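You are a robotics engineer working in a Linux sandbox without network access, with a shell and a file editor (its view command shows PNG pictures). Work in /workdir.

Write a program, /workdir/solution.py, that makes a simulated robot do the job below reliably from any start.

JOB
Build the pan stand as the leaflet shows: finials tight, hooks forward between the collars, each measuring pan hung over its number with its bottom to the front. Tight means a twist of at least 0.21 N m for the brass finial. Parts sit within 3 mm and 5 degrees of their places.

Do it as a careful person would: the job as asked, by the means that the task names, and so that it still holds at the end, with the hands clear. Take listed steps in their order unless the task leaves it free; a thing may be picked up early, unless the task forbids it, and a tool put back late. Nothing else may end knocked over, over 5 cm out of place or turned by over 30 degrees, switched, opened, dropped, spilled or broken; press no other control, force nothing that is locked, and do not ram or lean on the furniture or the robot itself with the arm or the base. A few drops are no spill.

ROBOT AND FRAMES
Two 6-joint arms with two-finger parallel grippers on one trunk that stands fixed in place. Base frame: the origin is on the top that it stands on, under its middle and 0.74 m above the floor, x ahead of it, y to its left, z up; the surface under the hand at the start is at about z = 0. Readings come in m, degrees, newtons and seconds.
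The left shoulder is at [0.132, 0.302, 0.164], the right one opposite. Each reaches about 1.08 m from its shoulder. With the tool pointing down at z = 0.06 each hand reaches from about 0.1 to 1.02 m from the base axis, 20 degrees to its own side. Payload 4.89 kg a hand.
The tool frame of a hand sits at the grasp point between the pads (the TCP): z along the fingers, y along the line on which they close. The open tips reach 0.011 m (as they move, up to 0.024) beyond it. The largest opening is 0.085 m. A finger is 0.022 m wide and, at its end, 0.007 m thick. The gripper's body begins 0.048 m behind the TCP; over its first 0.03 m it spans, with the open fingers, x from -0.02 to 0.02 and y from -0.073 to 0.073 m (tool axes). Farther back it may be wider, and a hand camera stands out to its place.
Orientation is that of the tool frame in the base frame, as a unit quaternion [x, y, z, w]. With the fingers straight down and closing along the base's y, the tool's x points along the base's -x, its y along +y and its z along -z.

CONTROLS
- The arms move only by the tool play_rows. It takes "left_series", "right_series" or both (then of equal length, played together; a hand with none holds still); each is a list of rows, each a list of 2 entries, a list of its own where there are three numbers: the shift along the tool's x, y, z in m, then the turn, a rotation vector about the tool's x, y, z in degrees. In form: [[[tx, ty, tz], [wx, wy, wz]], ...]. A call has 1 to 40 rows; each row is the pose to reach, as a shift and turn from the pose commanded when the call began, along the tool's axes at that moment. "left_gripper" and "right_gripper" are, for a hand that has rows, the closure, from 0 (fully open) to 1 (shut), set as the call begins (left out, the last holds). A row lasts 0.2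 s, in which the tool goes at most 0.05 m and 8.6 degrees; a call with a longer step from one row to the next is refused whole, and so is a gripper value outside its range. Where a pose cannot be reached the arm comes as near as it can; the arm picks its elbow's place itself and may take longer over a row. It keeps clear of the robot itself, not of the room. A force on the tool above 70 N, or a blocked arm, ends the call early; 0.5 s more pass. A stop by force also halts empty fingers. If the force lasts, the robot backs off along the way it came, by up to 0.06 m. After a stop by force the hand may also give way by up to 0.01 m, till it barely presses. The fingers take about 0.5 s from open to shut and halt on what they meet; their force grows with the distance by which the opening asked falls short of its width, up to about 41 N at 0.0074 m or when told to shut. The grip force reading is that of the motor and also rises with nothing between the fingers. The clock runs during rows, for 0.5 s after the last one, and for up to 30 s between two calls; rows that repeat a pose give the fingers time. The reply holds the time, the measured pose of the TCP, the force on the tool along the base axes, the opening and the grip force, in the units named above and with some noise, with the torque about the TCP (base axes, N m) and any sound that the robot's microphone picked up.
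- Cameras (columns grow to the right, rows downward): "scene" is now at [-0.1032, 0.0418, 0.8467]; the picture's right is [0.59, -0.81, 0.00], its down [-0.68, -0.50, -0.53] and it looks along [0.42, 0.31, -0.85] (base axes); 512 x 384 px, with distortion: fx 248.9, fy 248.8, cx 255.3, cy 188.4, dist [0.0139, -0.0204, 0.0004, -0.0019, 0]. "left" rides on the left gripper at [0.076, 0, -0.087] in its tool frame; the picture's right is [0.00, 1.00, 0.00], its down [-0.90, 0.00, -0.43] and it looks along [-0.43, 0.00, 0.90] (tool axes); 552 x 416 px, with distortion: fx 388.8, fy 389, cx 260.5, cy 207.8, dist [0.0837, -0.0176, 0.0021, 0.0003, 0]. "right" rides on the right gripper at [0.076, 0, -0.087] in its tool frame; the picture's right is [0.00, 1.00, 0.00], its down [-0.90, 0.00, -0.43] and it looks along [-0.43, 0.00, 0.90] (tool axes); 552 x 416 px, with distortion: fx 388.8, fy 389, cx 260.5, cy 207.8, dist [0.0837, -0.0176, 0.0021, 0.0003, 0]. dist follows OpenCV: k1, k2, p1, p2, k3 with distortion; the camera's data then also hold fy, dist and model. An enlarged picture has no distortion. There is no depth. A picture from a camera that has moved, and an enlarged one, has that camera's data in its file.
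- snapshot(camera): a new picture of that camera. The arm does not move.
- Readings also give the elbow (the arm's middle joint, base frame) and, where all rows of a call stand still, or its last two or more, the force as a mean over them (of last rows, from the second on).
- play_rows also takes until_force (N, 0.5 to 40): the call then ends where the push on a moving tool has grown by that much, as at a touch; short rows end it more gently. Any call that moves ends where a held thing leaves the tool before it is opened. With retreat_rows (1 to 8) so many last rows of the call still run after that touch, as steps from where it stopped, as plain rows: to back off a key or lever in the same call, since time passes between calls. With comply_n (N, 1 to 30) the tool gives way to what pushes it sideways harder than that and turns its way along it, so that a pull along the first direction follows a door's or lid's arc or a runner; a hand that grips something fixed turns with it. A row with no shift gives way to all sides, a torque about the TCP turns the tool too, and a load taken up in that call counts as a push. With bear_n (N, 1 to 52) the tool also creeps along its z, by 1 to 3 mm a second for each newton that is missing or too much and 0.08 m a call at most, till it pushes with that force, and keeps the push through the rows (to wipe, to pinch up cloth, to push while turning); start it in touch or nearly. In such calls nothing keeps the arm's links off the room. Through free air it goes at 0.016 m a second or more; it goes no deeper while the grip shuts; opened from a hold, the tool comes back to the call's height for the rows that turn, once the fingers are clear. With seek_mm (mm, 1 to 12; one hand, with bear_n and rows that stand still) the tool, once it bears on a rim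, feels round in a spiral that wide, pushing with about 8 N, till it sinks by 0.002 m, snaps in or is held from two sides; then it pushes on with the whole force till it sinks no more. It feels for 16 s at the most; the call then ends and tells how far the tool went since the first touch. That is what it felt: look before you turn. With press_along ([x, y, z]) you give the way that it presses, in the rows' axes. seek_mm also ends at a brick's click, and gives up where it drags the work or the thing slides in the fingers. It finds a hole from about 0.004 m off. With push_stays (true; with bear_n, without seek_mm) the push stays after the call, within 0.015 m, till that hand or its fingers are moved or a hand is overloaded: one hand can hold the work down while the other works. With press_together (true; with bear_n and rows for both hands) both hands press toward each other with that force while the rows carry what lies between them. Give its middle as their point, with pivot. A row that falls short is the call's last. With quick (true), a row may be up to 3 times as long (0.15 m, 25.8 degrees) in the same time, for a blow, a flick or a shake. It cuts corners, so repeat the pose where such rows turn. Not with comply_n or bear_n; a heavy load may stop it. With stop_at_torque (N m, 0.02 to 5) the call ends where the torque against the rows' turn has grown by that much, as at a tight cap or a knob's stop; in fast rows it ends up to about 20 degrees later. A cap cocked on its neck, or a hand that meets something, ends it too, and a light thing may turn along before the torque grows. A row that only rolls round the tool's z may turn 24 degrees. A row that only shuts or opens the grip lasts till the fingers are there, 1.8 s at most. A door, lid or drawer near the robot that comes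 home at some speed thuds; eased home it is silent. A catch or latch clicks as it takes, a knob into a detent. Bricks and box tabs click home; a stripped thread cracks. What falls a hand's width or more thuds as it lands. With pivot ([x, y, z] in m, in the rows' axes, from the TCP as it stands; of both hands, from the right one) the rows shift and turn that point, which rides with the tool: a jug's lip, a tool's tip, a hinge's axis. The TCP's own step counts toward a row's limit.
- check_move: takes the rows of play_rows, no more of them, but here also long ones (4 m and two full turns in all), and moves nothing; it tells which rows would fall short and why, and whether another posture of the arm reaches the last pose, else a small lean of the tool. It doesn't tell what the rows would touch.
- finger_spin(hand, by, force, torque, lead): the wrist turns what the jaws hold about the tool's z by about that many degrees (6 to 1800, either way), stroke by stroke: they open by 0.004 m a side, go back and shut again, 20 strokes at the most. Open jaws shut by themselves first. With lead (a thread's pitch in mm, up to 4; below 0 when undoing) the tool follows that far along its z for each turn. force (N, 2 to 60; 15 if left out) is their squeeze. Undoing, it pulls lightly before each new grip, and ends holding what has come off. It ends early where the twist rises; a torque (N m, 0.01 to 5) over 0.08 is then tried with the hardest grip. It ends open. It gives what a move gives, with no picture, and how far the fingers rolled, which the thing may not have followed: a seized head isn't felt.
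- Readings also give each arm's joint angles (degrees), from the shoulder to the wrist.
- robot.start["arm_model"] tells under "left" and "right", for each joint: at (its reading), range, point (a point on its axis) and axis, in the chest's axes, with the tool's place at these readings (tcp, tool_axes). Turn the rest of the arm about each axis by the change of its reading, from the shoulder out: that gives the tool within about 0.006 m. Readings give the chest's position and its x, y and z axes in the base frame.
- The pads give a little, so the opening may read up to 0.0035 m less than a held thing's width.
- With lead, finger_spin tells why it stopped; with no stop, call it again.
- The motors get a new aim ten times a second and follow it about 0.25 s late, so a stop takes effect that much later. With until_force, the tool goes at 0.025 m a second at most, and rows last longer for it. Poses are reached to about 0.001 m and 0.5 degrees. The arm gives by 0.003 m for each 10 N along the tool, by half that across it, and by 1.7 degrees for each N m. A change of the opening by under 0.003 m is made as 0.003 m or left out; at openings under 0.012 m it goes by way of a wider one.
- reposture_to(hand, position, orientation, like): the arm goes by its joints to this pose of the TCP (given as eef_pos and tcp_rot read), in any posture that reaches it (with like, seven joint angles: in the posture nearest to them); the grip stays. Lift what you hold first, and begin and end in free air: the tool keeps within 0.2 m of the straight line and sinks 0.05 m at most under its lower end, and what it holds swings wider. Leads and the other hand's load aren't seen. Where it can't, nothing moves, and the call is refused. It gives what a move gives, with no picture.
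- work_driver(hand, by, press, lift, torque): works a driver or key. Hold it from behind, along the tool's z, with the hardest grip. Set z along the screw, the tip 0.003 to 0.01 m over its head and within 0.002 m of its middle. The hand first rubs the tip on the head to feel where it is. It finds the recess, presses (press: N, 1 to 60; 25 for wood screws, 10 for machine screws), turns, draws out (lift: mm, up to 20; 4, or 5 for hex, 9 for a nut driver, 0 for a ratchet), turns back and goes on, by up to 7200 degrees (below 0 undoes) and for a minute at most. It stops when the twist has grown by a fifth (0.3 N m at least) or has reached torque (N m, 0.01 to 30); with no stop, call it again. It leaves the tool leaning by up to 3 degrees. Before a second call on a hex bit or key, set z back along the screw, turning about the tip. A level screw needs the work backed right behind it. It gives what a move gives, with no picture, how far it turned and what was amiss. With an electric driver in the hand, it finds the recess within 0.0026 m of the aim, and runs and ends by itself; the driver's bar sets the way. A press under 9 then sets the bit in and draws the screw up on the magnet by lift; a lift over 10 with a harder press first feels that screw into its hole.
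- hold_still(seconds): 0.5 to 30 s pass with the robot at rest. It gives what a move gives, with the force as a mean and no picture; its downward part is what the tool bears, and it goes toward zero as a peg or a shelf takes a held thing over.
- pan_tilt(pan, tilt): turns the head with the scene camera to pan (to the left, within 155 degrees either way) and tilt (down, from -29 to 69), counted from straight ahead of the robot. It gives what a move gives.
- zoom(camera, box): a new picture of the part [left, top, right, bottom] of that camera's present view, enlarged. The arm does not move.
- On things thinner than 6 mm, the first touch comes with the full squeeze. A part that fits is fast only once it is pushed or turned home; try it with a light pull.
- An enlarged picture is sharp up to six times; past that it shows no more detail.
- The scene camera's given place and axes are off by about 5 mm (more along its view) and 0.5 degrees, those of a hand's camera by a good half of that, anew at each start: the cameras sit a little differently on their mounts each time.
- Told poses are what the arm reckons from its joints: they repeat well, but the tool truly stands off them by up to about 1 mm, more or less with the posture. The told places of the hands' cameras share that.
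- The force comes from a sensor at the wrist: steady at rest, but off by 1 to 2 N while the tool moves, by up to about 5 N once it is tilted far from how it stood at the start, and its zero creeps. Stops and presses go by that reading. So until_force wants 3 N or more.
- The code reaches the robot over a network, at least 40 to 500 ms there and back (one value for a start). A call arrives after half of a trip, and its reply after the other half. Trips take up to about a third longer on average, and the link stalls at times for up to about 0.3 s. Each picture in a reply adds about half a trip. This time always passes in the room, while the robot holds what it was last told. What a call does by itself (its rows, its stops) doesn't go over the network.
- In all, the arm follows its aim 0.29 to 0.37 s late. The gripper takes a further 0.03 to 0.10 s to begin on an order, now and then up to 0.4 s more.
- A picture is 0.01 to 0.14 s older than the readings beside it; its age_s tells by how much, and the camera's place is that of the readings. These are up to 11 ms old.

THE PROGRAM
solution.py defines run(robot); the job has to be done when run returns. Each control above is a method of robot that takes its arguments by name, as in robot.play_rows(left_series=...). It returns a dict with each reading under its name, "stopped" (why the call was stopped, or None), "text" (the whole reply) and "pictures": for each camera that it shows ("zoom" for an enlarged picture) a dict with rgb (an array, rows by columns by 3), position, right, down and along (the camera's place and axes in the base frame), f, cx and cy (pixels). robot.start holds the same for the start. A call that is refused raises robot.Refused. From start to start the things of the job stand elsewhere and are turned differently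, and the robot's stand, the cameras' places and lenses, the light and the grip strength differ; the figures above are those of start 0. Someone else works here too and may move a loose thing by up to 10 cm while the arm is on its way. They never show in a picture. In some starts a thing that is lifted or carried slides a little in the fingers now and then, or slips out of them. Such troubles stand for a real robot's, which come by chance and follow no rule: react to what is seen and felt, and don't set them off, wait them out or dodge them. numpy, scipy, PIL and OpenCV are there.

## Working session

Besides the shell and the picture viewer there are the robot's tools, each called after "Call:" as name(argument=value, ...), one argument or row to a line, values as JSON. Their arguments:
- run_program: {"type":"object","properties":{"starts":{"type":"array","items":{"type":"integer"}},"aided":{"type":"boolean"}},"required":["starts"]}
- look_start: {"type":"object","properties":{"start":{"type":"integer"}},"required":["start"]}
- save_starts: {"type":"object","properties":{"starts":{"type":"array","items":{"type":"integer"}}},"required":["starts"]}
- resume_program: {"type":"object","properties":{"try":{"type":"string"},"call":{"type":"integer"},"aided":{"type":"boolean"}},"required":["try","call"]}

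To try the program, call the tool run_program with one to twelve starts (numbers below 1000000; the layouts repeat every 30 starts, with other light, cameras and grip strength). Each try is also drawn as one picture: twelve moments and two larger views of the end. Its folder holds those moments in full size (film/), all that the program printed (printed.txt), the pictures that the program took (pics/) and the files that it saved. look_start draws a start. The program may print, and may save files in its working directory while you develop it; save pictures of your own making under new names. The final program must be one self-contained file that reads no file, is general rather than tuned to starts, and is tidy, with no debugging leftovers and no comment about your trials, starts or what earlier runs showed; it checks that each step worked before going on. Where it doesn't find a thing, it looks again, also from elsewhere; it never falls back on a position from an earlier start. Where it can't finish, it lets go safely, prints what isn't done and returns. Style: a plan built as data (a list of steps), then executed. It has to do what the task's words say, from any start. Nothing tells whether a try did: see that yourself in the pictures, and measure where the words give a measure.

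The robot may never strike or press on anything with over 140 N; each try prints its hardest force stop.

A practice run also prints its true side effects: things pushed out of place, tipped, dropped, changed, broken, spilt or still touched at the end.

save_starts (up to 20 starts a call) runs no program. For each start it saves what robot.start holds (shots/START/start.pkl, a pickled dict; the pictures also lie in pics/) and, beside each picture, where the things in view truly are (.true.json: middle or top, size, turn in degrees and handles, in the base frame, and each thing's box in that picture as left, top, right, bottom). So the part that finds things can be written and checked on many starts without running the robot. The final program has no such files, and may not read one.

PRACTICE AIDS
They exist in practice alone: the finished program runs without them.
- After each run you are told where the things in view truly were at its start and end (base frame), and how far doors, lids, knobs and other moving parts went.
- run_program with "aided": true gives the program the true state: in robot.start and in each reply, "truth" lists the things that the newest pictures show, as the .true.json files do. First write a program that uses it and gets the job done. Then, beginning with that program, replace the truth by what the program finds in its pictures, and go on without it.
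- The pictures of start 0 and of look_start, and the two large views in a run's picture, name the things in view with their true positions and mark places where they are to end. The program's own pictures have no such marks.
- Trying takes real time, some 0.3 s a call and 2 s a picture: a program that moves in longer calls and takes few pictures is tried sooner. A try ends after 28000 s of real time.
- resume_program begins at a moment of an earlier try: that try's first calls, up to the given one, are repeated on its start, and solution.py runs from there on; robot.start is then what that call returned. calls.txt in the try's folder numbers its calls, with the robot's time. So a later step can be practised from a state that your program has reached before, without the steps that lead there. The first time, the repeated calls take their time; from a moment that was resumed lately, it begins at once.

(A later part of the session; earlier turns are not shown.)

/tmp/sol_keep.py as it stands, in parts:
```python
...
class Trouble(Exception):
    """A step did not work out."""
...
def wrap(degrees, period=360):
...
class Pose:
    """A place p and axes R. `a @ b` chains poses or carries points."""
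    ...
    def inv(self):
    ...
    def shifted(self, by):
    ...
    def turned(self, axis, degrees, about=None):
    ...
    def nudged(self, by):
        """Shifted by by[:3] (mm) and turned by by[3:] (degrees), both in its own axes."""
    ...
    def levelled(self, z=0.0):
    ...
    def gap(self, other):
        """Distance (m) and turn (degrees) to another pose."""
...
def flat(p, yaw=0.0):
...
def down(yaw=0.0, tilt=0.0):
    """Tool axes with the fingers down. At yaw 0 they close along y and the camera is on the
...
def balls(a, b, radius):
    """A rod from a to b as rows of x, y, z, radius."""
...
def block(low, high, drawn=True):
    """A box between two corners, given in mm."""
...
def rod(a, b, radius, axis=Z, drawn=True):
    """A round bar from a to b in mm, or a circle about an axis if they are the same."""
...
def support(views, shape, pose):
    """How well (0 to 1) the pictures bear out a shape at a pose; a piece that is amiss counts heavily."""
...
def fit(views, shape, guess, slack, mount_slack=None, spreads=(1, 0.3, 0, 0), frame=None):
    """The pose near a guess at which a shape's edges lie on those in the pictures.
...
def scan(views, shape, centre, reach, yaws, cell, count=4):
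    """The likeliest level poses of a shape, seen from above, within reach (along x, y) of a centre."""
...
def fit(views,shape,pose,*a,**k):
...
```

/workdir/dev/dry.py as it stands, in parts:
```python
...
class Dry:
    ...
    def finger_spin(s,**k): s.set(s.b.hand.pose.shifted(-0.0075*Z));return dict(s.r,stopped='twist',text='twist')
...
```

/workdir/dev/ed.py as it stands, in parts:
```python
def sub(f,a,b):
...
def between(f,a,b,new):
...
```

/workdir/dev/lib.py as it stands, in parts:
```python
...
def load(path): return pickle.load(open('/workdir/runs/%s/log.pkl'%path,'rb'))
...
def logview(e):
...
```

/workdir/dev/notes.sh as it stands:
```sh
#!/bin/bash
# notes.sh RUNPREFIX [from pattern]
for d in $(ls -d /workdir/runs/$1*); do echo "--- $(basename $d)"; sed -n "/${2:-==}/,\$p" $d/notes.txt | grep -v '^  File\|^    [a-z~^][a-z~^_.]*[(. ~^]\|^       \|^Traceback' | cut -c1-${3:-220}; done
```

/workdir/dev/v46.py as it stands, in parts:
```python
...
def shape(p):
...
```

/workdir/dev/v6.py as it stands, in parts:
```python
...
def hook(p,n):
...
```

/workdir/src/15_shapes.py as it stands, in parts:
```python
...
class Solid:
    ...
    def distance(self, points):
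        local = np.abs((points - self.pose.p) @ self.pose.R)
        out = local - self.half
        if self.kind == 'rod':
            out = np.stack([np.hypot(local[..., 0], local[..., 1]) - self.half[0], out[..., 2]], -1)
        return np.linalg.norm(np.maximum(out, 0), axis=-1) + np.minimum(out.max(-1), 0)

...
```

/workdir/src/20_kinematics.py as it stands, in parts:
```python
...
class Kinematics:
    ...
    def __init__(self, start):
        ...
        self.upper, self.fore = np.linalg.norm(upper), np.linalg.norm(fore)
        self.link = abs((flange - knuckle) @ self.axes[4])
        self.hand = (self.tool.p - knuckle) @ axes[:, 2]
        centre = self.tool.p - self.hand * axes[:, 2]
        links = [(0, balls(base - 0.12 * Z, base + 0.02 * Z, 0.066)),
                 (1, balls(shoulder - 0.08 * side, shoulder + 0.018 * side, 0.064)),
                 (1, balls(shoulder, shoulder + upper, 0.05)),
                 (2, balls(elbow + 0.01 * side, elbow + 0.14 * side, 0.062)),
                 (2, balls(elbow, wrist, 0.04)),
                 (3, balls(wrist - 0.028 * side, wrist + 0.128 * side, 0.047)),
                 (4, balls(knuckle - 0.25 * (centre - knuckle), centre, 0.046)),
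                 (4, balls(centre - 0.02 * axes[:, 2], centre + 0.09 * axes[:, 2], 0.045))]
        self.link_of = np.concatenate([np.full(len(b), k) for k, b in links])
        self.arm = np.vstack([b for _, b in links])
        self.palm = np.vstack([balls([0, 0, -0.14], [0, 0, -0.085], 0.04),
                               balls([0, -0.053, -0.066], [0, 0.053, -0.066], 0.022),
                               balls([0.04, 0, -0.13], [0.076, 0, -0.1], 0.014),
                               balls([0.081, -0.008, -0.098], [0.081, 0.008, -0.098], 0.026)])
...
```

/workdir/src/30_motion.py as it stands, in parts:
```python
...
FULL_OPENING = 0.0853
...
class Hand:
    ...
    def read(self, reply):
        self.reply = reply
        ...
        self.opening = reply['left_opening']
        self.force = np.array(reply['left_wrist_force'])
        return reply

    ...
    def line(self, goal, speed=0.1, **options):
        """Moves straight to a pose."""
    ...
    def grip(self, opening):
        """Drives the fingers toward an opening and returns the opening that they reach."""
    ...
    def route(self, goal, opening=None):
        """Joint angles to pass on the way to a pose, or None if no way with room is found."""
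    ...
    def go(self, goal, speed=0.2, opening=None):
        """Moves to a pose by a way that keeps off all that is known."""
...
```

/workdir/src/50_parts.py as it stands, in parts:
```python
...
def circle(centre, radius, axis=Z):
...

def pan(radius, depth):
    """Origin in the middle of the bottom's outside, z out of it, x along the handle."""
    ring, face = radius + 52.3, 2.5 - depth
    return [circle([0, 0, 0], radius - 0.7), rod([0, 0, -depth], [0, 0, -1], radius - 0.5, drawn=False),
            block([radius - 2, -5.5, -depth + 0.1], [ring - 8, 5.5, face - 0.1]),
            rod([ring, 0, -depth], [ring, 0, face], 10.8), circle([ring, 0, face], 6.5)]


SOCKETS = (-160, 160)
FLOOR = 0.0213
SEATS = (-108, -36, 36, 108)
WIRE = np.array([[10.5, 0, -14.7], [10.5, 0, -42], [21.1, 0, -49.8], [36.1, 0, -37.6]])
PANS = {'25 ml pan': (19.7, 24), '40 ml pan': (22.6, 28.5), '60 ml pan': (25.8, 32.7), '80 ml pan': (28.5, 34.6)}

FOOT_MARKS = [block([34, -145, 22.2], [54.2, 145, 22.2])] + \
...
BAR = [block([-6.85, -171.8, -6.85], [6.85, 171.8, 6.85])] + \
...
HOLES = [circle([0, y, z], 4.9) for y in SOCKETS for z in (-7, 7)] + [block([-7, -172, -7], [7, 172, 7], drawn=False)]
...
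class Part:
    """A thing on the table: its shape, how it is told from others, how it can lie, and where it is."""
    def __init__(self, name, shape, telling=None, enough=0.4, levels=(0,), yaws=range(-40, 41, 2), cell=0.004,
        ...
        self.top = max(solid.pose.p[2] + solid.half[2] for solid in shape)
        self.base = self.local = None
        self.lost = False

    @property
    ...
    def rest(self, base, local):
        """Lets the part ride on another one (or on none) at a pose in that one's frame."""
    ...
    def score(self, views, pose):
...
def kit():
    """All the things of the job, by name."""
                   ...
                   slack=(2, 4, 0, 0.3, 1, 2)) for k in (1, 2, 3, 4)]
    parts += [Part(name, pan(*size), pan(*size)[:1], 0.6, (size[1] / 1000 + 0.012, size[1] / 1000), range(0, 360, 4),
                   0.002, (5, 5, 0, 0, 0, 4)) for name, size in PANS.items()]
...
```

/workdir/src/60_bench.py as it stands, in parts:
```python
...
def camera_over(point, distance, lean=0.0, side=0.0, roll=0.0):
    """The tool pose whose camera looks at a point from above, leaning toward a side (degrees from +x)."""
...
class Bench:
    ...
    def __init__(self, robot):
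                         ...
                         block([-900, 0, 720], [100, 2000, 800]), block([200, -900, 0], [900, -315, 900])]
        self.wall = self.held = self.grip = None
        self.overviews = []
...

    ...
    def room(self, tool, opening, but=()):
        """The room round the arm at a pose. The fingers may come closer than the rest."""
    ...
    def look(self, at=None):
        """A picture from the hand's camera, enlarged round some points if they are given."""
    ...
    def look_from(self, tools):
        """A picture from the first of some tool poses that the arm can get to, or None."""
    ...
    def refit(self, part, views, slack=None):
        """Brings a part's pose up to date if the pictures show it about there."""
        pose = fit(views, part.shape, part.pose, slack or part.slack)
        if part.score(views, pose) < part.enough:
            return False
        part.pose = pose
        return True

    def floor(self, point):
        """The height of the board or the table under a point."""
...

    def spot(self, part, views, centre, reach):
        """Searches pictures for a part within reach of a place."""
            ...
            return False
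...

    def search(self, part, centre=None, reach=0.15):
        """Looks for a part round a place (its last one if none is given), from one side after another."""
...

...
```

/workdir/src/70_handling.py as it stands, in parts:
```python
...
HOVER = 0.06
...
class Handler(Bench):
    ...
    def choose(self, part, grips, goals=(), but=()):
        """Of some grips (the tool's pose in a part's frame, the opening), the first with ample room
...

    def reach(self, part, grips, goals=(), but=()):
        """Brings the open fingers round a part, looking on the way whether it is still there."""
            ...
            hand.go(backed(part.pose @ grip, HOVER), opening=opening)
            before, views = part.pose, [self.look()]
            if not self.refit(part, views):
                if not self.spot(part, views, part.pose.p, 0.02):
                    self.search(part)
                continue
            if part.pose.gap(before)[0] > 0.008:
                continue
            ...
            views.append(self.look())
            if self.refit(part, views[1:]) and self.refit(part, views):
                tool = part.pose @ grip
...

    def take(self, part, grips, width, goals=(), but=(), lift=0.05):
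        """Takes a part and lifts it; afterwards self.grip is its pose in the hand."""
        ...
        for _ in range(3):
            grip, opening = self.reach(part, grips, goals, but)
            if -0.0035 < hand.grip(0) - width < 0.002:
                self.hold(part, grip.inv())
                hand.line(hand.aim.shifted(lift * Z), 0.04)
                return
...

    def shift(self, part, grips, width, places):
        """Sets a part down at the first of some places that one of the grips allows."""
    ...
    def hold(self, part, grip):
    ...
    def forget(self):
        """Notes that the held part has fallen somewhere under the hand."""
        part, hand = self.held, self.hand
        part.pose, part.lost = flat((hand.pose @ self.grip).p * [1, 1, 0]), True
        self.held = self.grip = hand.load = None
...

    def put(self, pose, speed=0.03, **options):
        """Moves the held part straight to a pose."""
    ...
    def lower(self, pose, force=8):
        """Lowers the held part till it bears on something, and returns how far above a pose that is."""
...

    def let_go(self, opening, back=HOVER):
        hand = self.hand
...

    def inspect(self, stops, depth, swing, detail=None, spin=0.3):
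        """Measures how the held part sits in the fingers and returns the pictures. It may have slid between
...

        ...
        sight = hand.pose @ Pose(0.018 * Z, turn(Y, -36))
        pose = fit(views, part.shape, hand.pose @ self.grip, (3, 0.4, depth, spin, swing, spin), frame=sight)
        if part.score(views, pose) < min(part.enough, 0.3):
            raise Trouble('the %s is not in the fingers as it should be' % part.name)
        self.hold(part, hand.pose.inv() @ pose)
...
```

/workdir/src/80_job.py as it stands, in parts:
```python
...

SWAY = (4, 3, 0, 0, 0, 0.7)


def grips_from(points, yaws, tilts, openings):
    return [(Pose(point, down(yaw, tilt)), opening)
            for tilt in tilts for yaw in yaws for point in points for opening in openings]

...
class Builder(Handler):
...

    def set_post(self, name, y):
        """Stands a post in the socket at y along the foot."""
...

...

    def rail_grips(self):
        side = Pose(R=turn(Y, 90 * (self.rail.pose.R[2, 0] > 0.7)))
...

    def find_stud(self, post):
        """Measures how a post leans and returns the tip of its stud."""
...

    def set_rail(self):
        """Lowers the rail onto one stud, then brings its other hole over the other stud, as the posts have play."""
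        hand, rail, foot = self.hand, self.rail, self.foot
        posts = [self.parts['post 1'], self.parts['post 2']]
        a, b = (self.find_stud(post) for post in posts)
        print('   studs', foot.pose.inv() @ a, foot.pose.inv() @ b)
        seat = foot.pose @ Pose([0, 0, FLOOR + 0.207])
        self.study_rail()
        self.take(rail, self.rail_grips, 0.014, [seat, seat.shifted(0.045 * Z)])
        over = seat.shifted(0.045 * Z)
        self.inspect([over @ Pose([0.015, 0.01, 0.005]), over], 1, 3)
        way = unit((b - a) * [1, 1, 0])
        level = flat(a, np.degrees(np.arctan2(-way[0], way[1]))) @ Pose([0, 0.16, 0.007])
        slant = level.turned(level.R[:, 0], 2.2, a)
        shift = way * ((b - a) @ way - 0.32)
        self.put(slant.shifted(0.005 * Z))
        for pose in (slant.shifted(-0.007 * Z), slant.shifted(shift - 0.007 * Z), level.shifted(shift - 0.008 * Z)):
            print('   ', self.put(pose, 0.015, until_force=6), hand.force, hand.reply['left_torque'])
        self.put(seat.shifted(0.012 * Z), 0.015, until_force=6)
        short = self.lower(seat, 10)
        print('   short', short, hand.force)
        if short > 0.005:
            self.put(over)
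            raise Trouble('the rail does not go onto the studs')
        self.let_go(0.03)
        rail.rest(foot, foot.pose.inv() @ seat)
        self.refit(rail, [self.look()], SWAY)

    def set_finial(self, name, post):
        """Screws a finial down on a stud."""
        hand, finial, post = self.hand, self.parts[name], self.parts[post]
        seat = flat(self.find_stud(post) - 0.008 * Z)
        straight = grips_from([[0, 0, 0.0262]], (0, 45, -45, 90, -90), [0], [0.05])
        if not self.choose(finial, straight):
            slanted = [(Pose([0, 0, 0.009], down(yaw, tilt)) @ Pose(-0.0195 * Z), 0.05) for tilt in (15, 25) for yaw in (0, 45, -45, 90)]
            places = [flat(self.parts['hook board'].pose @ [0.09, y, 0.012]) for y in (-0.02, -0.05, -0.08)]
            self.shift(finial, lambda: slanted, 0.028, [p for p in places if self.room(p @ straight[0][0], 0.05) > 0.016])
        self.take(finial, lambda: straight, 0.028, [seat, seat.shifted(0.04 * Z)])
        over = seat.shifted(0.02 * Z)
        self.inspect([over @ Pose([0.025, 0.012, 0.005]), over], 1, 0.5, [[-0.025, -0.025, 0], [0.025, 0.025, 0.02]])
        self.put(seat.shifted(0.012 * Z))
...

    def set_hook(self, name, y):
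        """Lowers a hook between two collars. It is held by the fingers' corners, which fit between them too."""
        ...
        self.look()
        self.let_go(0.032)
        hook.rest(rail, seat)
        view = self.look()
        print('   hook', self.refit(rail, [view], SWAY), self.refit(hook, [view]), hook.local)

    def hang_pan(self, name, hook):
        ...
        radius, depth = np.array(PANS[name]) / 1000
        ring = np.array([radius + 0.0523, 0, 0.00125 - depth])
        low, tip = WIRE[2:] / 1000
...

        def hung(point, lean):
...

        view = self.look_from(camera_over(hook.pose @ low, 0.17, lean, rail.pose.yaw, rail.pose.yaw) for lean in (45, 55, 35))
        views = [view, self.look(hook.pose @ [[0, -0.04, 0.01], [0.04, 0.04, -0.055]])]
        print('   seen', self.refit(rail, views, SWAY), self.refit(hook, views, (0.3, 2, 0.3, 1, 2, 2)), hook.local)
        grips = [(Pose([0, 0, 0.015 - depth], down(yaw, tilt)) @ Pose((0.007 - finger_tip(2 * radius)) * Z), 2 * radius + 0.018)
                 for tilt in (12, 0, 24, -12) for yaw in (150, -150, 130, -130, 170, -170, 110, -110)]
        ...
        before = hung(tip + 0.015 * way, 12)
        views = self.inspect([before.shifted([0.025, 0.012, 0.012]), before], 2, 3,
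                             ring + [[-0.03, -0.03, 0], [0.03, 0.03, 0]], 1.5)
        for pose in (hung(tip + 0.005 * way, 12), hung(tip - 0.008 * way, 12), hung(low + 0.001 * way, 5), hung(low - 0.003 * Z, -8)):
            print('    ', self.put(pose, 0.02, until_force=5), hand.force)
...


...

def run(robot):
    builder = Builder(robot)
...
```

```bash
cd /workdir && cat dev/v46.py; dev/notes.sh 030_start72 "== 18" 200 | head -20; dev/notes.sh 030_start80 "== 7" 200 | head -24; tail -22 runs/030_start72/calls.txt | cut -c1-150
```

```text
from lib import *
def shape(p):
    r,d=p['r'],p['d'];ring=r+p['ring'];z0=p['z0']-d;z1=z0+p['t']
    return [circle([0,0,0],r-p['flat']),rod([0,0,-d],[0,0,-p['fil']],r),block([r-1,-p['hw'],z0+0.01],[ring-8,p['hw'],z1-0.1]),rod([ring,0,z0],[ring,0,z1],p['ro']),circle([ring,0,z1],p['ri'])]
Ls={r:load(r) for r in('030_start63','030_start67','030_start72','030_start73')}
ims=[]
for name,(r,d) in PANS.items():
    par=dict(r=r,d=d,ring=52.3,z0=0.05,t=2.5,flat=1.0,fil=1.2,hw=5.5,ro=10.8,ri=6.5);free=list(par);groups=[]
    for run,L in Ls.items():
        sets={}
        for n,e in enumerate(L):
            if e['step']!=name: continue
            fs=[f for f in e['fits'] if len(f[0])==5 and f[0][0][0]=='rod']
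            if fs and len(fs)<=2:
                P=Pose(*fs[-1][2]);sets.setdefault(P.p.round(6).tobytes(),(P,[]))[1].append(logview(e))
        for P,vs in sets.values():
            if support(vs,pan(r,d),P)<0.3: continue
            k='g%d'%len(groups);rest=P.R[2,2]>0.99;names=[k+c for c in('xyc' if rest else 'xyzabc')]
            for c in 'xyzabc': par[k+c]=0.
            free+=names
            groups.append((vs,lambda p,P=P,k=k,rest=rest,d=d:(shape(p),P.nudged([p[k+'x'],p[k+'y'],p[k+'z']+(p['d']-d)*rest,p[k+'a'],p[k+'b'],p[k+'c']]))))
    par,sd=dimfit(groups,par,free,blurs=(4,2,1.5,1,1))
    print(name,len(groups),end=' ');show(par,{k:sd[k] for k in free[:10]})
    print('   ',np.round([support(vs,*m(par)) for vs,m in groups],2))
    vs,m=groups[2];ims.append(overlay(vs[0],[m(par)],2,(500,420)))
mont(ims,4,'../pics/a.png')
--- 030_start72
== 18 40 ml pan #345 t=956
   refit rail [118, 119] 0.47  [0.1 0.3 0. ] mm [-0.12  0.    0.  ] deg
   refit hook 3 [118, 119] 0.57  [ 0.1 -1.3  0.2] mm [0.2  2.06 0.65] deg
   seen True True [  0.1 -35.    9.4] mm [-0.46  1.57  0.54] deg
   refit 40 ml pan [120] 0.77  [-0.3 -0.3  0. ] mm [0.63 0.   0.  ] deg
   refit 40 ml pan [121] 0.71  [-0.5 -0.   0. ] mm [0.12 0.   0.  ] deg
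   refit 40 ml pan [120, 121] 0.70  [0.4 0.  0. ] mm [-0.06  0.    0.  ] deg
   refit 40 ml pan [122] 0.07 FAILED [-3.6  0.3  0. ] mm [-1.05  0.    0.  ] deg
   spot 40 ml pan [122] [0.17 0.15 0.14] FAILED
   spot 40 ml pan [123] [0.84 0.84 0.57] [450.8 912.6  40.5] mm [-177.83    0.      0.  ] deg
   refit 40 ml pan [124] 0.77  [-0.7  0.4  0. ] mm [0.64 0.   0.  ] deg
   refit 40 ml pan [125] 0.68  [-0.1 -0.1  0. ] mm [0.13 0.   0.  ] deg
   refit 40 ml pan [124, 125] 0.72  [0.1 0.1 0. ] mm [-0.11  0.    0.  ] deg
   width 0.0459
   #372 play_rows | stopped in row 6 (left hand): the held thing left the tool; the commanded pose is now the measured one
   inspect 125 [] [0. 0. 0.] mm [0. 0. 0.] deg
40 ml pan: what was held has slipped out of the fingers
== 18 40 ml pan #373 t=1005
   refit rail [126, 127] 0.48  [ 0.  -0.2  0. ] mm [-0.03  0.    0.  ] deg
--- 030_start80
== 7 post 1 #70 t=181
   refit post 1 [25] 0.79  [0.5 0.5 0. ] mm [-0.53  0.05  0.08] deg
   refit post 1 [26] 0.51  [ 0.2 -0.2  0. ] mm [-0.32 -0.04 -0.06] deg
   refit post 1 [25, 26] 0.56  [ 0.  0. -0.] mm [-0.04 -0.01  0.01] deg
   inspect 30 [0.68] [-0.3  0.  -1.6] mm [-0.    0.24 -0.03] deg
   #86 play_rows | stopped in row 16 (left hand): touch
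   short -0.0021187127921663135 [-1.2  0.6  1.6]
   refit post 1 [31] 0.73  [-1.6  0.6  0. ] mm [-0.29  0.44  0.23] deg
== 8 foot #89 t=219
== 9 post 2 #89 t=219
   refit post 2 [32] 0.82  [ 0. -0.  0.] mm [ 0.38 -0.01 -0.03] deg
   refit post 2 [33] 0.49  [ 0.4 -0.  -0. ] mm [ 0.21 -0.08  0.  ] deg
   refit post 2 [32, 33] 0.55  [ 0. -0. -0.] mm [-0.1  -0.02 -0.  ] deg
   inspect 37 [0.08] [0. 0. 0.] mm [0. 0. 0.] deg
post 2: the post 2 is not in the fingers as it should be
== 9 post 2 #106 t=254
   inspect 41 [0.06] [0. 0. 0.] mm [0. 0. 0.] deg
post 2: the post 2 is not in the fingers as it should be
== 9 post 2 #113 t=262
   inspect 45 [0.06] [0. 0. 0.] mm [0. 0. 0.] deg
post 2: the post 2 is not in the fingers as it should be
Not done: post 2, rail, finial 1, finial 2, hook 1, hook 2, hook 3, hook 4, 25 ml pan, 40 ml pan, 60 ml pan, 80 ml pan
359 980.8 s play_rows
360 982.1 s play_rows
361 982.3 s snapshot
362 985.8 s play_rows
363 986.0 s snapshot
364 990.1 s play_rows
365 990.3 s snapshot
366 992.1 s play_rows
367 992.3 s snapshot
368 993.7 s play_rows
369 996.1 s play_rows
370 997.8 s play_rows
371 1000.9 s play_rows
372 1002.6 s play_rows
373 1004.7 s play_rows
374 1010.2 s play_rows
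375 1011.5 s play_rows
376 1011.7 s snapshot
377 1012.0 s zoom
378 1014.0 s play_rows
379 1014.3 s snapshot
380 1014.7 s zoom
```

View /workdir/runs/030_start72/film.png

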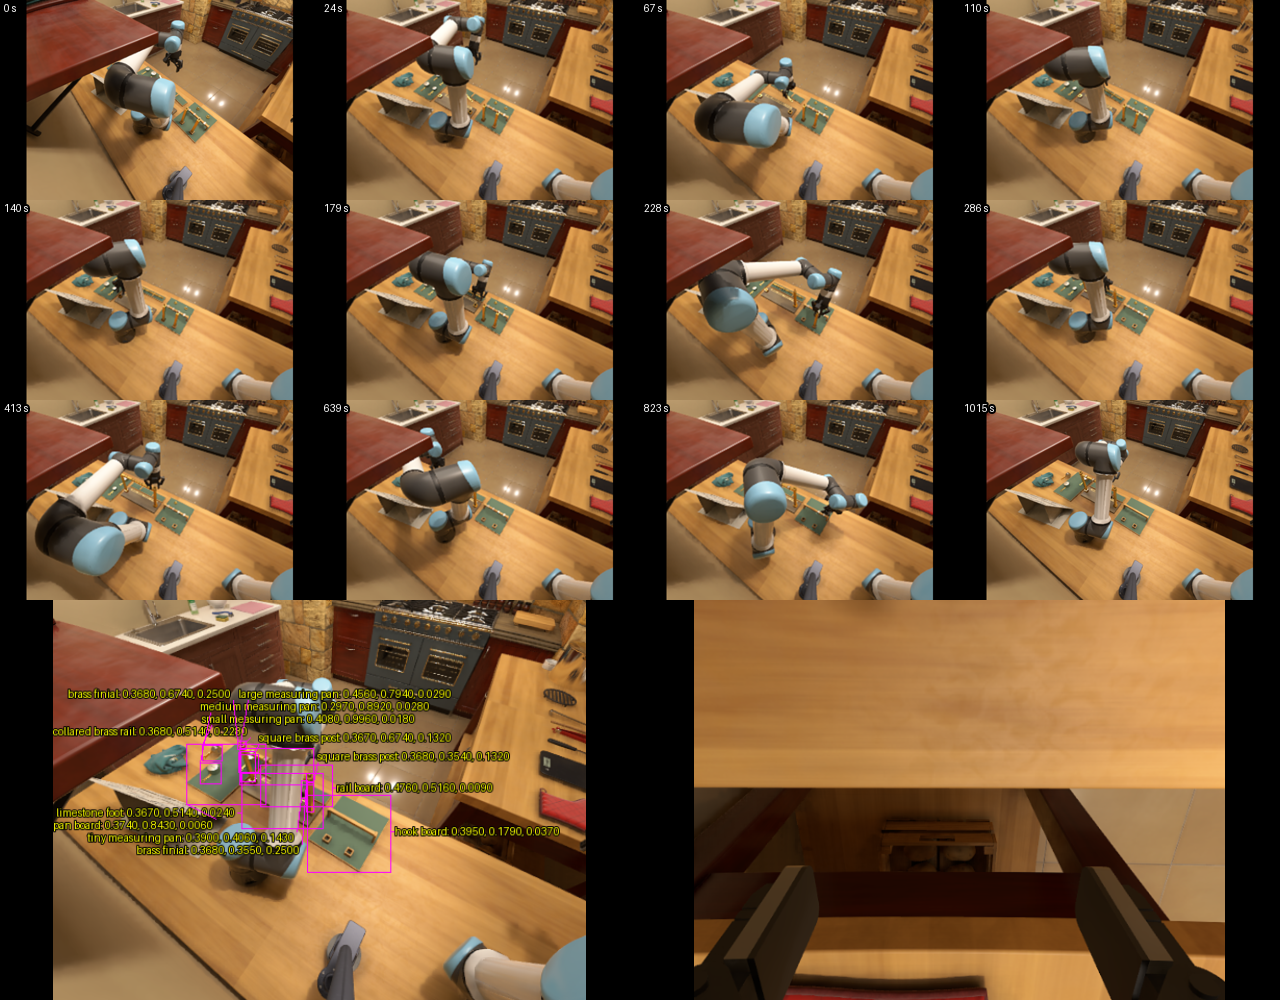

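```bash
cd /workdir/dev && cp -r ../src /workdir/dev/src_bak1 && cat > /tmp/e1.py <<'EOF'
from ed import *
K='src/20_kinematics.py';M='src/30_motion.py';P='src/50_parts.py';B='src/60_bench.py';H='src/70_handling.py';J='src/80_job.py'
sub(K,"""                 (2, balls(elbow, wrist, 0.04)),
""","""                 (2, balls(elbow, wrist, 0.044)),
                 (2, balls(wrist, wrist, 0.066)),
""")
sub(M,"""        self.force = np.array(reply['left_wrist_force'])
""","""        self.force, self.torque = np.array(reply['left_wrist_force']), np.array(reply['left_torque'])
""")
between(P,"def pan(radius, depth):","SOCKETS =",'''def pan(radius, depth):
    """Origin in the middle of the bottom's outside, z out of it, x along the handle."""
    ring, face = radius + HANDLE, 3 - depth
    return [circle([0, 0, 0], radius - 0.7), rod([0, 0, -depth], [0, 0, -0.8], radius),
            block([radius - 1, -5.5, -depth + 0.1], [ring - 8, 5.5, face - 0.1]),
            rod([ring, 0, -depth], [ring, 0, face], 10.7), circle([ring, 0, face], 6.7)]


HANDLE = 51.9
''')
sub(P,"PANS = {'25 ml pan': (19.7, 24), '40 ml pan': (22.6, 28.5), '60 ml pan': (25.8, 32.7), '80 ml pan': (28.5, 34.6)}",
"PANS = {'25 ml pan': (19.5, 24.1), '40 ml pan': (22.4, 28.7), '60 ml pan': (25.4, 32.8), '80 ml pan': (28.6, 34.5)}")
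EOF
python3 /tmp/e1.py
cat > v50.py <<'EOF'
from lib import *
# scores of each pan model at each pan's place, in the survey pictures and the pick pictures
for run in sorted(glob.glob('/workdir/runs/030_*')):
    run=os.path.basename(run);L=load(run);K=kit()
    sv=[e for e in L if e['step']=='finding the parts'];known=L[-1]['parts']
    first=[e for e in L if e['step']=='calibrating the camera']
    known=(first[0] if first else L[-1])['parts']
    views=[logview(e) for e in sv[:4]]
    out=[]
    for n in PANS:
        if n not in known: continue
        P=Pose(*known[n]);row=[]
        for m in PANS:
            o=K[m];g=P.shifted((PANS[m][1]-PANS[n][1])/1000*Z);p=fit(views,o.shape,g,o.slack,spreads=(0.4,0,0))
            row.append('%2.0f/%2.0f'%(100*support(views,o.shape,p),100*support(views,o.shape[:2],p)))
        out.append(' '.join(row))
    print(run[-2:],' | '.join(out))
EOF
python3 v50.py
```

```text
63 80/88 53/22 43/12 18/21 | 73/41 92/94 70/39 64/28 | 59/27 64/36 82/83 61/38 | 66/31 65/30 69/40 90/96
65 64/55 48/25 28/13 14/17 | 68/37 83/79 63/30 56/22 | 45/14 63/41 76/76 55/30 | 46/26 47/29 47/30 53/46
67 52/58 49/26 14/30 16/23 | 69/32 89/87 68/35 61/25 | 22/33 64/35 69/92 65/48 | 25/23 41/22 47/34 53/65
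71 66/67 57/37 33/23 16/19 | 68/ 0 68/ 0 68/ 0 42/ 0
72 81/87 53/20 49/17 16/23 | 70/38 92/96 67/34 60/26 | 55/22 61/32 80/86 65/42 | 67/33 63/29 67/37 90/96
73 72/78 56/32 14/24 13/20 | 85/ 0 83/ 0 83/ 0 47/ 0 | 32/28 56/32 74/80 57/33 | 24/ 7 61/27 71/43 90/91
74 69/74 48/25 14/29 15/23 | 67/36 87/91 63/33 57/25 | 49/19 56/31 74/82 55/34 | 59/31 61/36 64/45 77/84
77 65/73 55/45 15/28 12/18 | 68/35 90/93 66/35 60/26 | 54/21 58/29 72/86 61/38 | 45/22 47/27 50/37 62/79
80 71/90 50/17 49/17 16/21 | 91/ 0 89/ 0 89/ 0 89/ 0 | 23/33 59/32 68/85 59/36 | 34/20 62/24 67/34 86/87
86 68/66 54/33 14/29 16/24 | 70/37 91/94 67/35 60/26 | 56/23 61/33 78/89 61/37 | 40/28 50/28 54/37 65/76
88 74/69 58/34 14/27 16/22 | 69/35 90/94 68/38 61/27 | 23/39 67/42 81/92 66/46 | 50/31 50/32 54/42 67/80
89 71/69 50/26 14/19 12/10 | 67/37 86/91 64/35 56/24 | 21/30 56/34 72/83 53/34 | 56/29 54/26 57/32 71/66Traceback (most recent call last):
  File "/tmp/e1.py", line 1, in <module>
    from ed import *
ModuleNotFoundError: No module named 'ed'
```

```bash
cd /workdir/dev && PYTHONPATH=. python3 /tmp/e1.py && python3 v50.py
```

```text
63 78/74 38/33 21/39 17/24 | 58/36 85/77 55/34 45/24 | 28/37 54/36 76/73 54/41 | 48/30 51/29 60/41 80/72
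65 54/44 40/26 17/22 13/14 | 59/38 78/69 48/28 39/20 | 25/36 50/41 72/68 38/34 | 38/26 38/27 38/33 48/41
67 49/54 42/37 19/33 19/26 | 55/36 79/81 48/28 38/18 | 26/36 53/38 66/83 55/42 | 25/21 20/27 27/38 52/58
71 63/63 44/30 28/19 14/16 | 57/ 0 57/ 0 48/ 0 30/11
72 77/74 45/41 19/36 18/24 | 56/33 86/80 44/47 43/23 | 23/31 55/37 75/78 56/42 | 47/25 51/30 59/41 82/76
73 68/69 37/30 16/22 15/20 | 84/ 0 84/ 0 63/ 0 59/ 0 | 23/30 46/31 70/68 44/29 | 54/32 53/32 63/45 78/70
74 66/64 32/33 16/24 14/16 | 57/35 83/77 50/30 40/20 | 25/32 52/37 68/74 47/35 | 44/30 49/31 54/39 72/67
77 61/60 46/36 17/28 14/19 | 54/31 83/77 49/29 40/20 | 23/34 29/40 66/76 52/40 | 35/24 36/31 29/41 54/61
80 69/81 57/45 38/25 14/17 | 71/ 0 77/ 0 69/ 0 60/ 0 | 21/29 25/34 59/70 38/34 | 37/24 45/22 54/33 80/80
86 62/58 41/37 18/30 15/17 | 57/35 84/81 51/30 41/21 | 25/36 55/38 72/82 53/39 | 32/25 33/28 42/39 62/63
88 68/59 44/37 19/29 18/19 | 60/39 85/84 51/32 40/21 | 28/44 58/41 76/86 55/42 | 37/28 41/32 48/38 64/63
89 64/60 33/29 15/19 12/11 | 58/37 82/78 48/29 37/19 | 23/37 28/41 70/77 33/34 | 42/24 45/27 46/29 66/59
```

```bash
cd /workdir/dev && cat > /tmp/e2.py <<'EOF'
from ed import *
S='src/15_shapes.py';K='src/20_kinematics.py';M='src/30_motion.py';P='src/50_parts.py';B='src/60_bench.py';H='src/70_handling.py';J='src/80_job.py'
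sub(S,"""        out = local - self.half
        if self.kind == 'rod':""","""        out = local - self.half
        if self.kind == 'ball':
            return np.linalg.norm(local, axis=-1) - self.half[0]
        if self.kind == 'rod':""")
sub(P,"""        self.base = self.local = None
        self.lost = False
""","""        self.base = self.local = None
        self.fallen, self.rivals = False, []
""")
between(P,"    parts += [Part(name, pan(*size)",None,'''    pans = [Part(name, pan(*size), pan(*size)[:2], 0.38, (size[1] / 1000 + 0.012, size[1] / 1000), range(0, 360, 4),
                 0.002, (5, 5, 0, 0, 0, 4)) for name, size in PANS.items()]
    for part in pans:
        part.rivals = [other for other in pans if other is not part]
    return {part.name: part for part in parts + pans}
''')
between(B,"    def spot(self","    def search(self",'''    def outdone(self, part, views, pose):
        """Whether the same kind of part in another size fits a place better."""
        for other in part.rivals:
            guess = pose.shifted((other.levels[0] - part.levels[0]) * max(pose.R[2, 2], 0) * Z)
            if other.score(views, fit(views, other.shape, guess, part.slack, spreads=(0.4, 0, 0))) > part.score(views, pose):
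                return True
        return False

    def spot(self, part, views, centre, reach):
        """Searches pictures for a part within reach of a place."""
        twins = [other.pose.p for other in self.parts.values()
                 if other.shape is part.shape and other is not part and other.pose is not None]
        guesses = [guess for z in part.levels
                   for guess in scan(views, part.shape, [*centre[:2], z], reach, part.yaws, part.cell)]
        poses = [fit(views, part.shape, guess, part.slack, spreads=(0.4, 0, 0)) for guess in guesses]
        poses = [pose for pose in poses if all(np.linalg.norm(pose.p - twin) > 0.012 for twin in twins)]
        scores = np.array([part.score(views, pose) for pose in poses])
        afloat = [len(part.levels) > 1 and abs(pose.p[2] - min(part.levels) - self.floor(pose.p)) > 0.008 for pose in poses]
        for k in np.argsort(0.1 * np.array(afloat) - scores):
            if scores[k] >= part.enough and not self.outdone(part, views, poses[k]):
                part.pose = poses[k]
                return True
        return False

''')
sub(B,"        if part.score(views, pose) < part.enough:\n            return False\n        part.pose = pose","        if part.score(views, pose) < part.enough or self.outdone(part, views, pose):\n            return False\n        part.pose = pose")
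sub(H,"        part.pose, part.lost = flat","        part.pose, part.fallen = flat")
sub(H,"""                self.hold(part, grip.inv())
                hand.line(hand.aim.shifted(lift * Z), 0.04)""","""                self.origin = part.pose
                self.hold(part, grip.inv())
                hand.line(hand.aim.shifted(lift * Z), 0.04)""")
sub(H,"""    def let_go(self, opening, back=HOVER):""","""    def put_back(self):
        \"\"\"Sets the held part down where it was taken from or, with no way there, right under the hand.\"\"\"
        hand, part = self.hand, self.held
        over = self.origin.shifted(0.04 * Z) @ self.grip.inv()
        if hand.route(over):
            hand.go(over, 0.12)
        here = hand.pose @ self.grip
        self.lower(here.shifted((self.origin.p[2] - here.p[2]) * Z), 5)
        self.let_go(min(hand.opening + 0.014, FULL_OPENING))
        part.fallen = part.pose.gap(self.origin)[0] > 0.005

    def let_go(self, opening, back=HOVER):""")
sub(H,"""        pose = fit(views, part.shape, hand.pose @ self.grip, (3, 0.4, depth, spin, swing, spin), frame=sight)
        if part.score(views, pose) < min(part.enough, 0.3):
""","""        poses = [fit(views, part.shape, (hand.pose @ self.grip).shifted(-sag * Z), (3, 0.4, depth + 150 * sag, spin, swing, spin),
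                     frame=sight) for sag in (0, 0.005, 0.012, 0.02)]
        pose = max(poses, key=lambda pose: part.score(views, pose) + 0.1 * (pose is poses[0]))
        if part.score(views, pose) < 0.3:
""")
sub(B,"self.wall = self.held = self.grip = None","self.wall = self.held = self.grip = self.origin = None")

between(J,"    def set_post(self","    def rail_grips(self",'''    def insert(self, seat, rim, force):
        """Lowers the held part into a seat. Where it stands on the rim, it is lifted and tried a little aside."""
        for offset in PECKS[:7]:
            self.put(seat.shifted(offset + (rim + 0.004) * Z), until_force=force)
            if self.lower(seat.shifted(offset), force) < 0.004:
                return
            self.put(seat.shifted(offset + (rim + 0.004) * Z))
        self.put(seat.shifted((rim + 0.03) * Z))
        raise Trouble('the %s does not go into its place' % self.held.name)

    def set_post(self, name, y):
        """Stands a post in the socket at y along the foot."""
        post, foot = self.parts[name], self.foot
        seat = Pose([0, y, FLOOR])
        self.take(post, lambda: grips_from([[0, 0, 0.187]], [0], (25, 31, 19, 37), [0.04]), 0.016,
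                  [foot.pose @ seat, foot.pose @ seat.shifted(0.06 * Z)], lift=0.06)
        over = foot.pose @ seat.shifted(0.052 * Z)
        views = self.inspect([over @ Pose([0.012, -0.2 * y, 0.006]), over], 3, 3,
                             [[-0.045, -0.045, -0.02], [0.045, 0.045, 0]])
        foot.pose = fit(views, FOOT_MARKS, foot.pose, [2, 2, 0, 0, 0, 0.5])
        self.insert(foot.pose @ seat, 0.026, 15)
        self.let_go(0.04)
        self.confirm(post, foot, seat)

    def confirm(self, part, base, seat, slack=None):
        """Makes sure that a part has stayed where it was let go."""
        part.rest(base, seat)
        for lean in (None, 30, 50):
            view = self.look() if lean is None else self.look_from(
                camera_over(part.pose.p + part.top * Z, 0.2, lean, side) for side in (0, -45, 45))
            if view and self.refit(part, [view], slack) and np.linalg.norm(part.local.p - seat.p) < 0.006:
                return
            part.rest(base, seat)
        part.rest(None, part.pose.levelled())
        part.fallen = True
        raise Trouble('the %s has not stayed in its place' % part.name)

    def study_rail(self):
        """Finds out how the rail is rolled; afterwards its z runs along the holes."""
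        rail = self.rail
        if rail.fallen:
            self.search(rail)
            rail.fallen = False
        yaw = wrap(rail.pose.yaw, 180)
        views = []
        for leans in ((0, 8, 16), (32, 40, -30)):
            view = self.look_from(camera_over(rail.pose.p, 0.33, lean, yaw, yaw) for lean in leans)
            if view:
                ends = [rail.pose @ [[-0.04, y - 0.05, 0], [0.04, y + 0.05, 0]] for y in (-0.14, 0.14)]
                views += [view] + [self.look(end) for end in ends]
        pose = fit(views, BAR, flat(rail.pose.p, yaw), (6, 6, 6, 2, 18, 2), spreads=(1, 0.5, 0.2, 0, 0))
        rolls = [pose, pose.nudged([0, 0, 0, 0, -90, 0])]
        holes = [support(views, HOLES, pose) for pose in rolls]
        print('   rail', round(support(views, BAR, pose), 2), pose, holes)
        if support(views, BAR, pose) < rail.enough or max(holes) < 1.5 * min(holes):
            self.search(rail)
            raise Trouble('the holes of the rail are not to be made out')
        rail.pose = rolls[int(np.argmax(holes))]

''')
between(J,"    def set_rail(self","    def set_hook(self",'''    def set_rail(self):
        """Lowers the rail onto the studs. If an end comes down on a tip, the rail tips over to the other end, whose
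        post has play enough to follow while the first end is tried a little aside."""
        hand, rail, foot = self.hand, self.rail, self.foot
        posts = [self.parts['post 1'], self.parts['post 2']]
        seat = foot.pose @ Pose([0, 0, FLOOR + 0.207])
        over = seat.shifted(0.045 * Z)
        if self.held is not rail:
            for post in posts:
                self.find_stud(post)
            self.study_rail()
        self.take(rail, self.rail_grips, 0.014, [seat, over], slack=(8, 8, 1, 0.15, 0.15, 0.4))
        self.inspect([over @ Pose([0.015, 0.01, 0.005]), over], 1, 1.5)
        a, b = (post.pose @ [0, 0, 0.222] for post in posts)
        level = flat([*(a + b)[:2] / 2, seat.p[2]], np.degrees(np.arctan2(a[0] - b[0], b[1] - a[1])))
        pose, axis, height = level, level.R[:, 0], 0.026
        for offset in PECKS:
            self.put(pose.shifted(offset + height * Z))
            idle = hand.torque
            stopped = pose is level and self.put(pose.shifted(offset + 0.014 * Z), 0.015, until_force=7)
            tipping = (hand.torque - idle) @ axis
            short = 0.022 if stopped else self.lower(pose.shifted(offset), 8)
            print('   peck', offset * 1000, round(tipping, 2), round(short * 1000, 1), hand.force)
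            if short < 0.005:
                break
            if short < 0.016 and pose is level:
                pose = level.turned(axis, 3.5 * np.sign(tipping))
                self.put(pose.shifted(offset + (short + 0.001) * Z))
            height = short + 0.005
            self.put(pose.shifted(offset + height * Z))
        else:
            self.put(pose.shifted(0.045 * Z))
            raise Trouble('the rail does not go onto the studs')
        if offset.any():
            self.put(level.shifted(0.003 * Z), 0.01)
            self.lower(level, 8)
        self.let_go(0.03)
        self.confirm(rail, foot, foot.pose.inv() @ seat, SWAY)

    def spin(self, by):
        reply = self.hand.read(self.robot.finger_spin(hand='left', by=by, force=15, torque=TIGHT, lead=np.copysign(PITCH, by)))
        self.hand.aim = self.hand.pose
        return reply['stopped'] or ''

    def set_finial(self, name, post):
        """Screws a finial down on a stud."""
        hand, finial, post = self.hand, self.parts[name], self.parts[post]
        straight = grips_from([[0, 0, 0.0262]], (0, 45, -45, 90, -90), [0], [0.05])
        if self.held is not finial:
            self.find_stud(post)
            if not self.choose(finial, straight):
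                slanted = [(Pose([0, 0, 0.009], down(yaw, tilt)) @ Pose(-0.0195 * Z), 0.05) for tilt in (15, 25) for yaw in (0, 45, -45, 90)]
                places = [flat(self.parts['hook board'].pose @ [0.09, y, 0.012]) for y in (-0.02, -0.05, -0.08)]
                self.shift(finial, lambda: slanted, 0.028, [p for p in places if self.room(p @ straight[0][0], 0.05) > 0.016])
        seat = flat(post.pose @ [0, 0, 0.214])
        self.take(finial, lambda: straight, 0.028, [seat, seat.shifted(0.04 * Z)])
        over = seat.shifted(0.022 * Z)
        self.inspect([over @ Pose([0.025, 0.012, 0.005]), over], 1, 0.5, [[-0.025, -0.025, 0], [0.025, 0.025, 0.02]])
        self.put(seat.shifted(0.012 * Z), until_force=5)
        short = self.lower(seat.shifted(0.006 * Z), 5)
        print('   short', short, hand.force)
        if abs(short) > 0.004:
            self.put(over)
            raise Trouble('the %s does not meet its stud' % name)
        top, axis = hand.pose.p[2], self.foot.pose @ post.local.p
        self.held = self.grip = hand.load = None
        for _ in range(7):
            tight = 'twist' in self.spin(1200)
            sunk = top - hand.pose.p[2]
            print('   spun', sunk, hand.pose.p - axis, hand.force)
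            if tight and sunk > 0.006 or sunk > 0.014:
                break
            if tight:
                self.spin(-360 * (sunk * 1000 / PITCH + 1))
            hand.line(Pose([*axis[:2], hand.aim.p[2]], hand.aim.R), 0.02)
        self.let_go(0.045, 0.04)
        self.confirm(finial, post, Pose([0, 0, 0.214]), (2, 2, 3, 0, 0, 0))
        if not tight:
            raise Trouble('the %s is not tight' % name)

''')
sub(J,"SWAY = (4, 3, 0, 0, 0, 0.7)\n","""SWAY = (4, 3, 0, 0, 0, 0.7)
TIGHT = 0.3
PITCH = 1.25
PECKS = sorted((0.0012 * np.array([i + j / 2, 0.866 * j, 0]) for i in range(-3, 4) for j in range(-3, 4) if abs(i + j) < 4),
               key=lambda offset: round(np.hypot(offset[0], 1.05 * offset[1]), 5))
""")
sub(H,"def reach(self, part, grips, goals=(), but=()):","def reach(self, part, grips, goals=(), but=(), slack=None):")
sub(H,"            if not self.refit(part, views):\n                if not self.spot","            if not self.refit(part, views, slack):\n                if not self.spot")
sub(H,"if self.refit(part, views[1:]) and self.refit(part, views):","if self.refit(part, views[1:], slack) and self.refit(part, views, slack):")
sub(H,"def take(self, part, grips, width, goals=(), but=(), lift=0.05):","def take(self, part, grips, width, goals=(), but=(), lift=0.05, slack=None):")
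sub(H,"self.reach(part, grips, goals, but)\n            if -0.0035","self.reach(part, grips, goals, but, slack)\n            if -0.0035")
sub(J,"""        self.look()
        self.let_go(0.032)
        hook.rest(rail, seat)
        view = self.look()
        print('   hook', self.refit(rail, [view], SWAY), self.refit(hook, [view]), hook.local)
""","""        self.let_go(0.032)
        self.refit(rail, [self.look()], SWAY)
        self.confirm(hook, rail, seat)
""")
sub(J,"ring = np.array([radius + 0.0523, 0, 0.00125 - depth])","ring = np.array([radius + HANDLE / 1000, 0, 0.0015 - depth])")
between(J,"        view = self.look_from(camera_over(hook.pose @ low","        grips = [(Pose([0, 0, 0.015 - depth]",'''        if self.held is not pan:
            view = self.look_from(camera_over(hook.pose @ low, 0.17, lean, rail.pose.yaw, rail.pose.yaw) for lean in (45, 55, 35))
            views = view and [view, self.look(hook.pose @ [[0, -0.04, 0.01], [0.04, 0.04, -0.055]])]
            if not (view and self.refit(rail, views, SWAY) and self.refit(hook, views, (0.3, 2, 0.3, 1, 2, 2))):
                raise Trouble('the %s is not to be seen on the rail' % hook.name)
            print('   seen', hook.local)
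''')
between(J,"        for pose in (hung(tip + 0.005 * way","def run(robot)",'''        for pose in (hung(tip + 0.005 * way, 12), hung(tip - 0.008 * way, 12), hung(low + 0.001 * way, 5)):
            if self.put(pose, 0.02, until_force=5):
                self.put(before)
                raise Trouble('the ring of the %s does not go over the wire' % name)
        self.put(hung(low - 0.003 * Z, -8), 0.02, until_force=5)
        self.let_go(2 * radius + 0.014)
        self.confirm(pan, hook, hook.pose.inv() @ hung(low - 0.0047 * Z, -8), (3, 3, 6, 3, 6, 3))


def execute(builder, plan):
    for k, (name, step, *arguments) in enumerate(plan):
        for attempt in range(5):
            try:
                if builder.held and attempt % 2 == 0:
                    builder.put_back()
                step(*arguments)
                break
            except (Trouble, builder.robot.Refused) as trouble:
                print('%s: %s' % (name, trouble))
                if isinstance(trouble, Slipped):
                    builder.forget()
                    if STOP_AT_SLIP: return
        else:
            if builder.held:
                builder.put_back()
            print('Not done:', ', '.join(name for name, *_ in plan[k:]))
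            return


STOP_AT_SLIP = True
''')
sub(J,"        views = self.inspect([before.shifted","        self.inspect([before.shifted")
EOF
PYTHONPATH=. python3 /tmp/e2.py && sed -i 's/part.lost/part.fallen/' dry.py && grep -n "lead" ../src/*.py | head; grep -n "short\|pan False\|refit .* pan \[1[0-9]*\] " ../runs/030_start6[37]/notes.txt | grep "FAILED" | cut -c1-160
```

```text
../src/80_job.py:219:        reply = self.hand.read(self.robot.finger_spin(hand='left', by=by, force=15, torque=TIGHT, lead=np.copysign(PITCH, by)))
../runs/030_start63/notes.txt:179:   refit 25 ml pan [113] 0.57 FAILED [-1.8  1.5 -2.2] mm [-0.72  0.62  0.7 ] deg
../runs/030_start63/notes.txt:194:   refit 40 ml pan [122] 0.48 FAILED [-0.9 -1.7 -2.1] mm [0.54 2.16 2.14] deg
../runs/030_start63/notes.txt:209:   refit 60 ml pan [131] 0.52 FAILED [-0.6 -0.2 -2. ] mm [0.65 1.2  0.63] deg
../runs/030_start63/notes.txt:224:   refit 80 ml pan [140] 0.36 FAILED [-0.6 -3.9 -2.1] mm [2.71 0.57 0.07] deg
../runs/030_start67/notes.txt:172:   refit 25 ml pan [105] 0.57 FAILED [-0.4  1.2  0. ] mm [-1.07  2.49  1.06] deg
../runs/030_start67/notes.txt:187:   refit 40 ml pan [114] 0.49 FAILED [-0.3 -1.3  0.7] mm [-0.21  2.07  2.13] deg
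../runs/030_start67/notes.txt:202:   refit 60 ml pan [123] 0.38 FAILED [ 1.2 -1.5 -1.1] mm [-1.14 -6.11  0.23] deg
```

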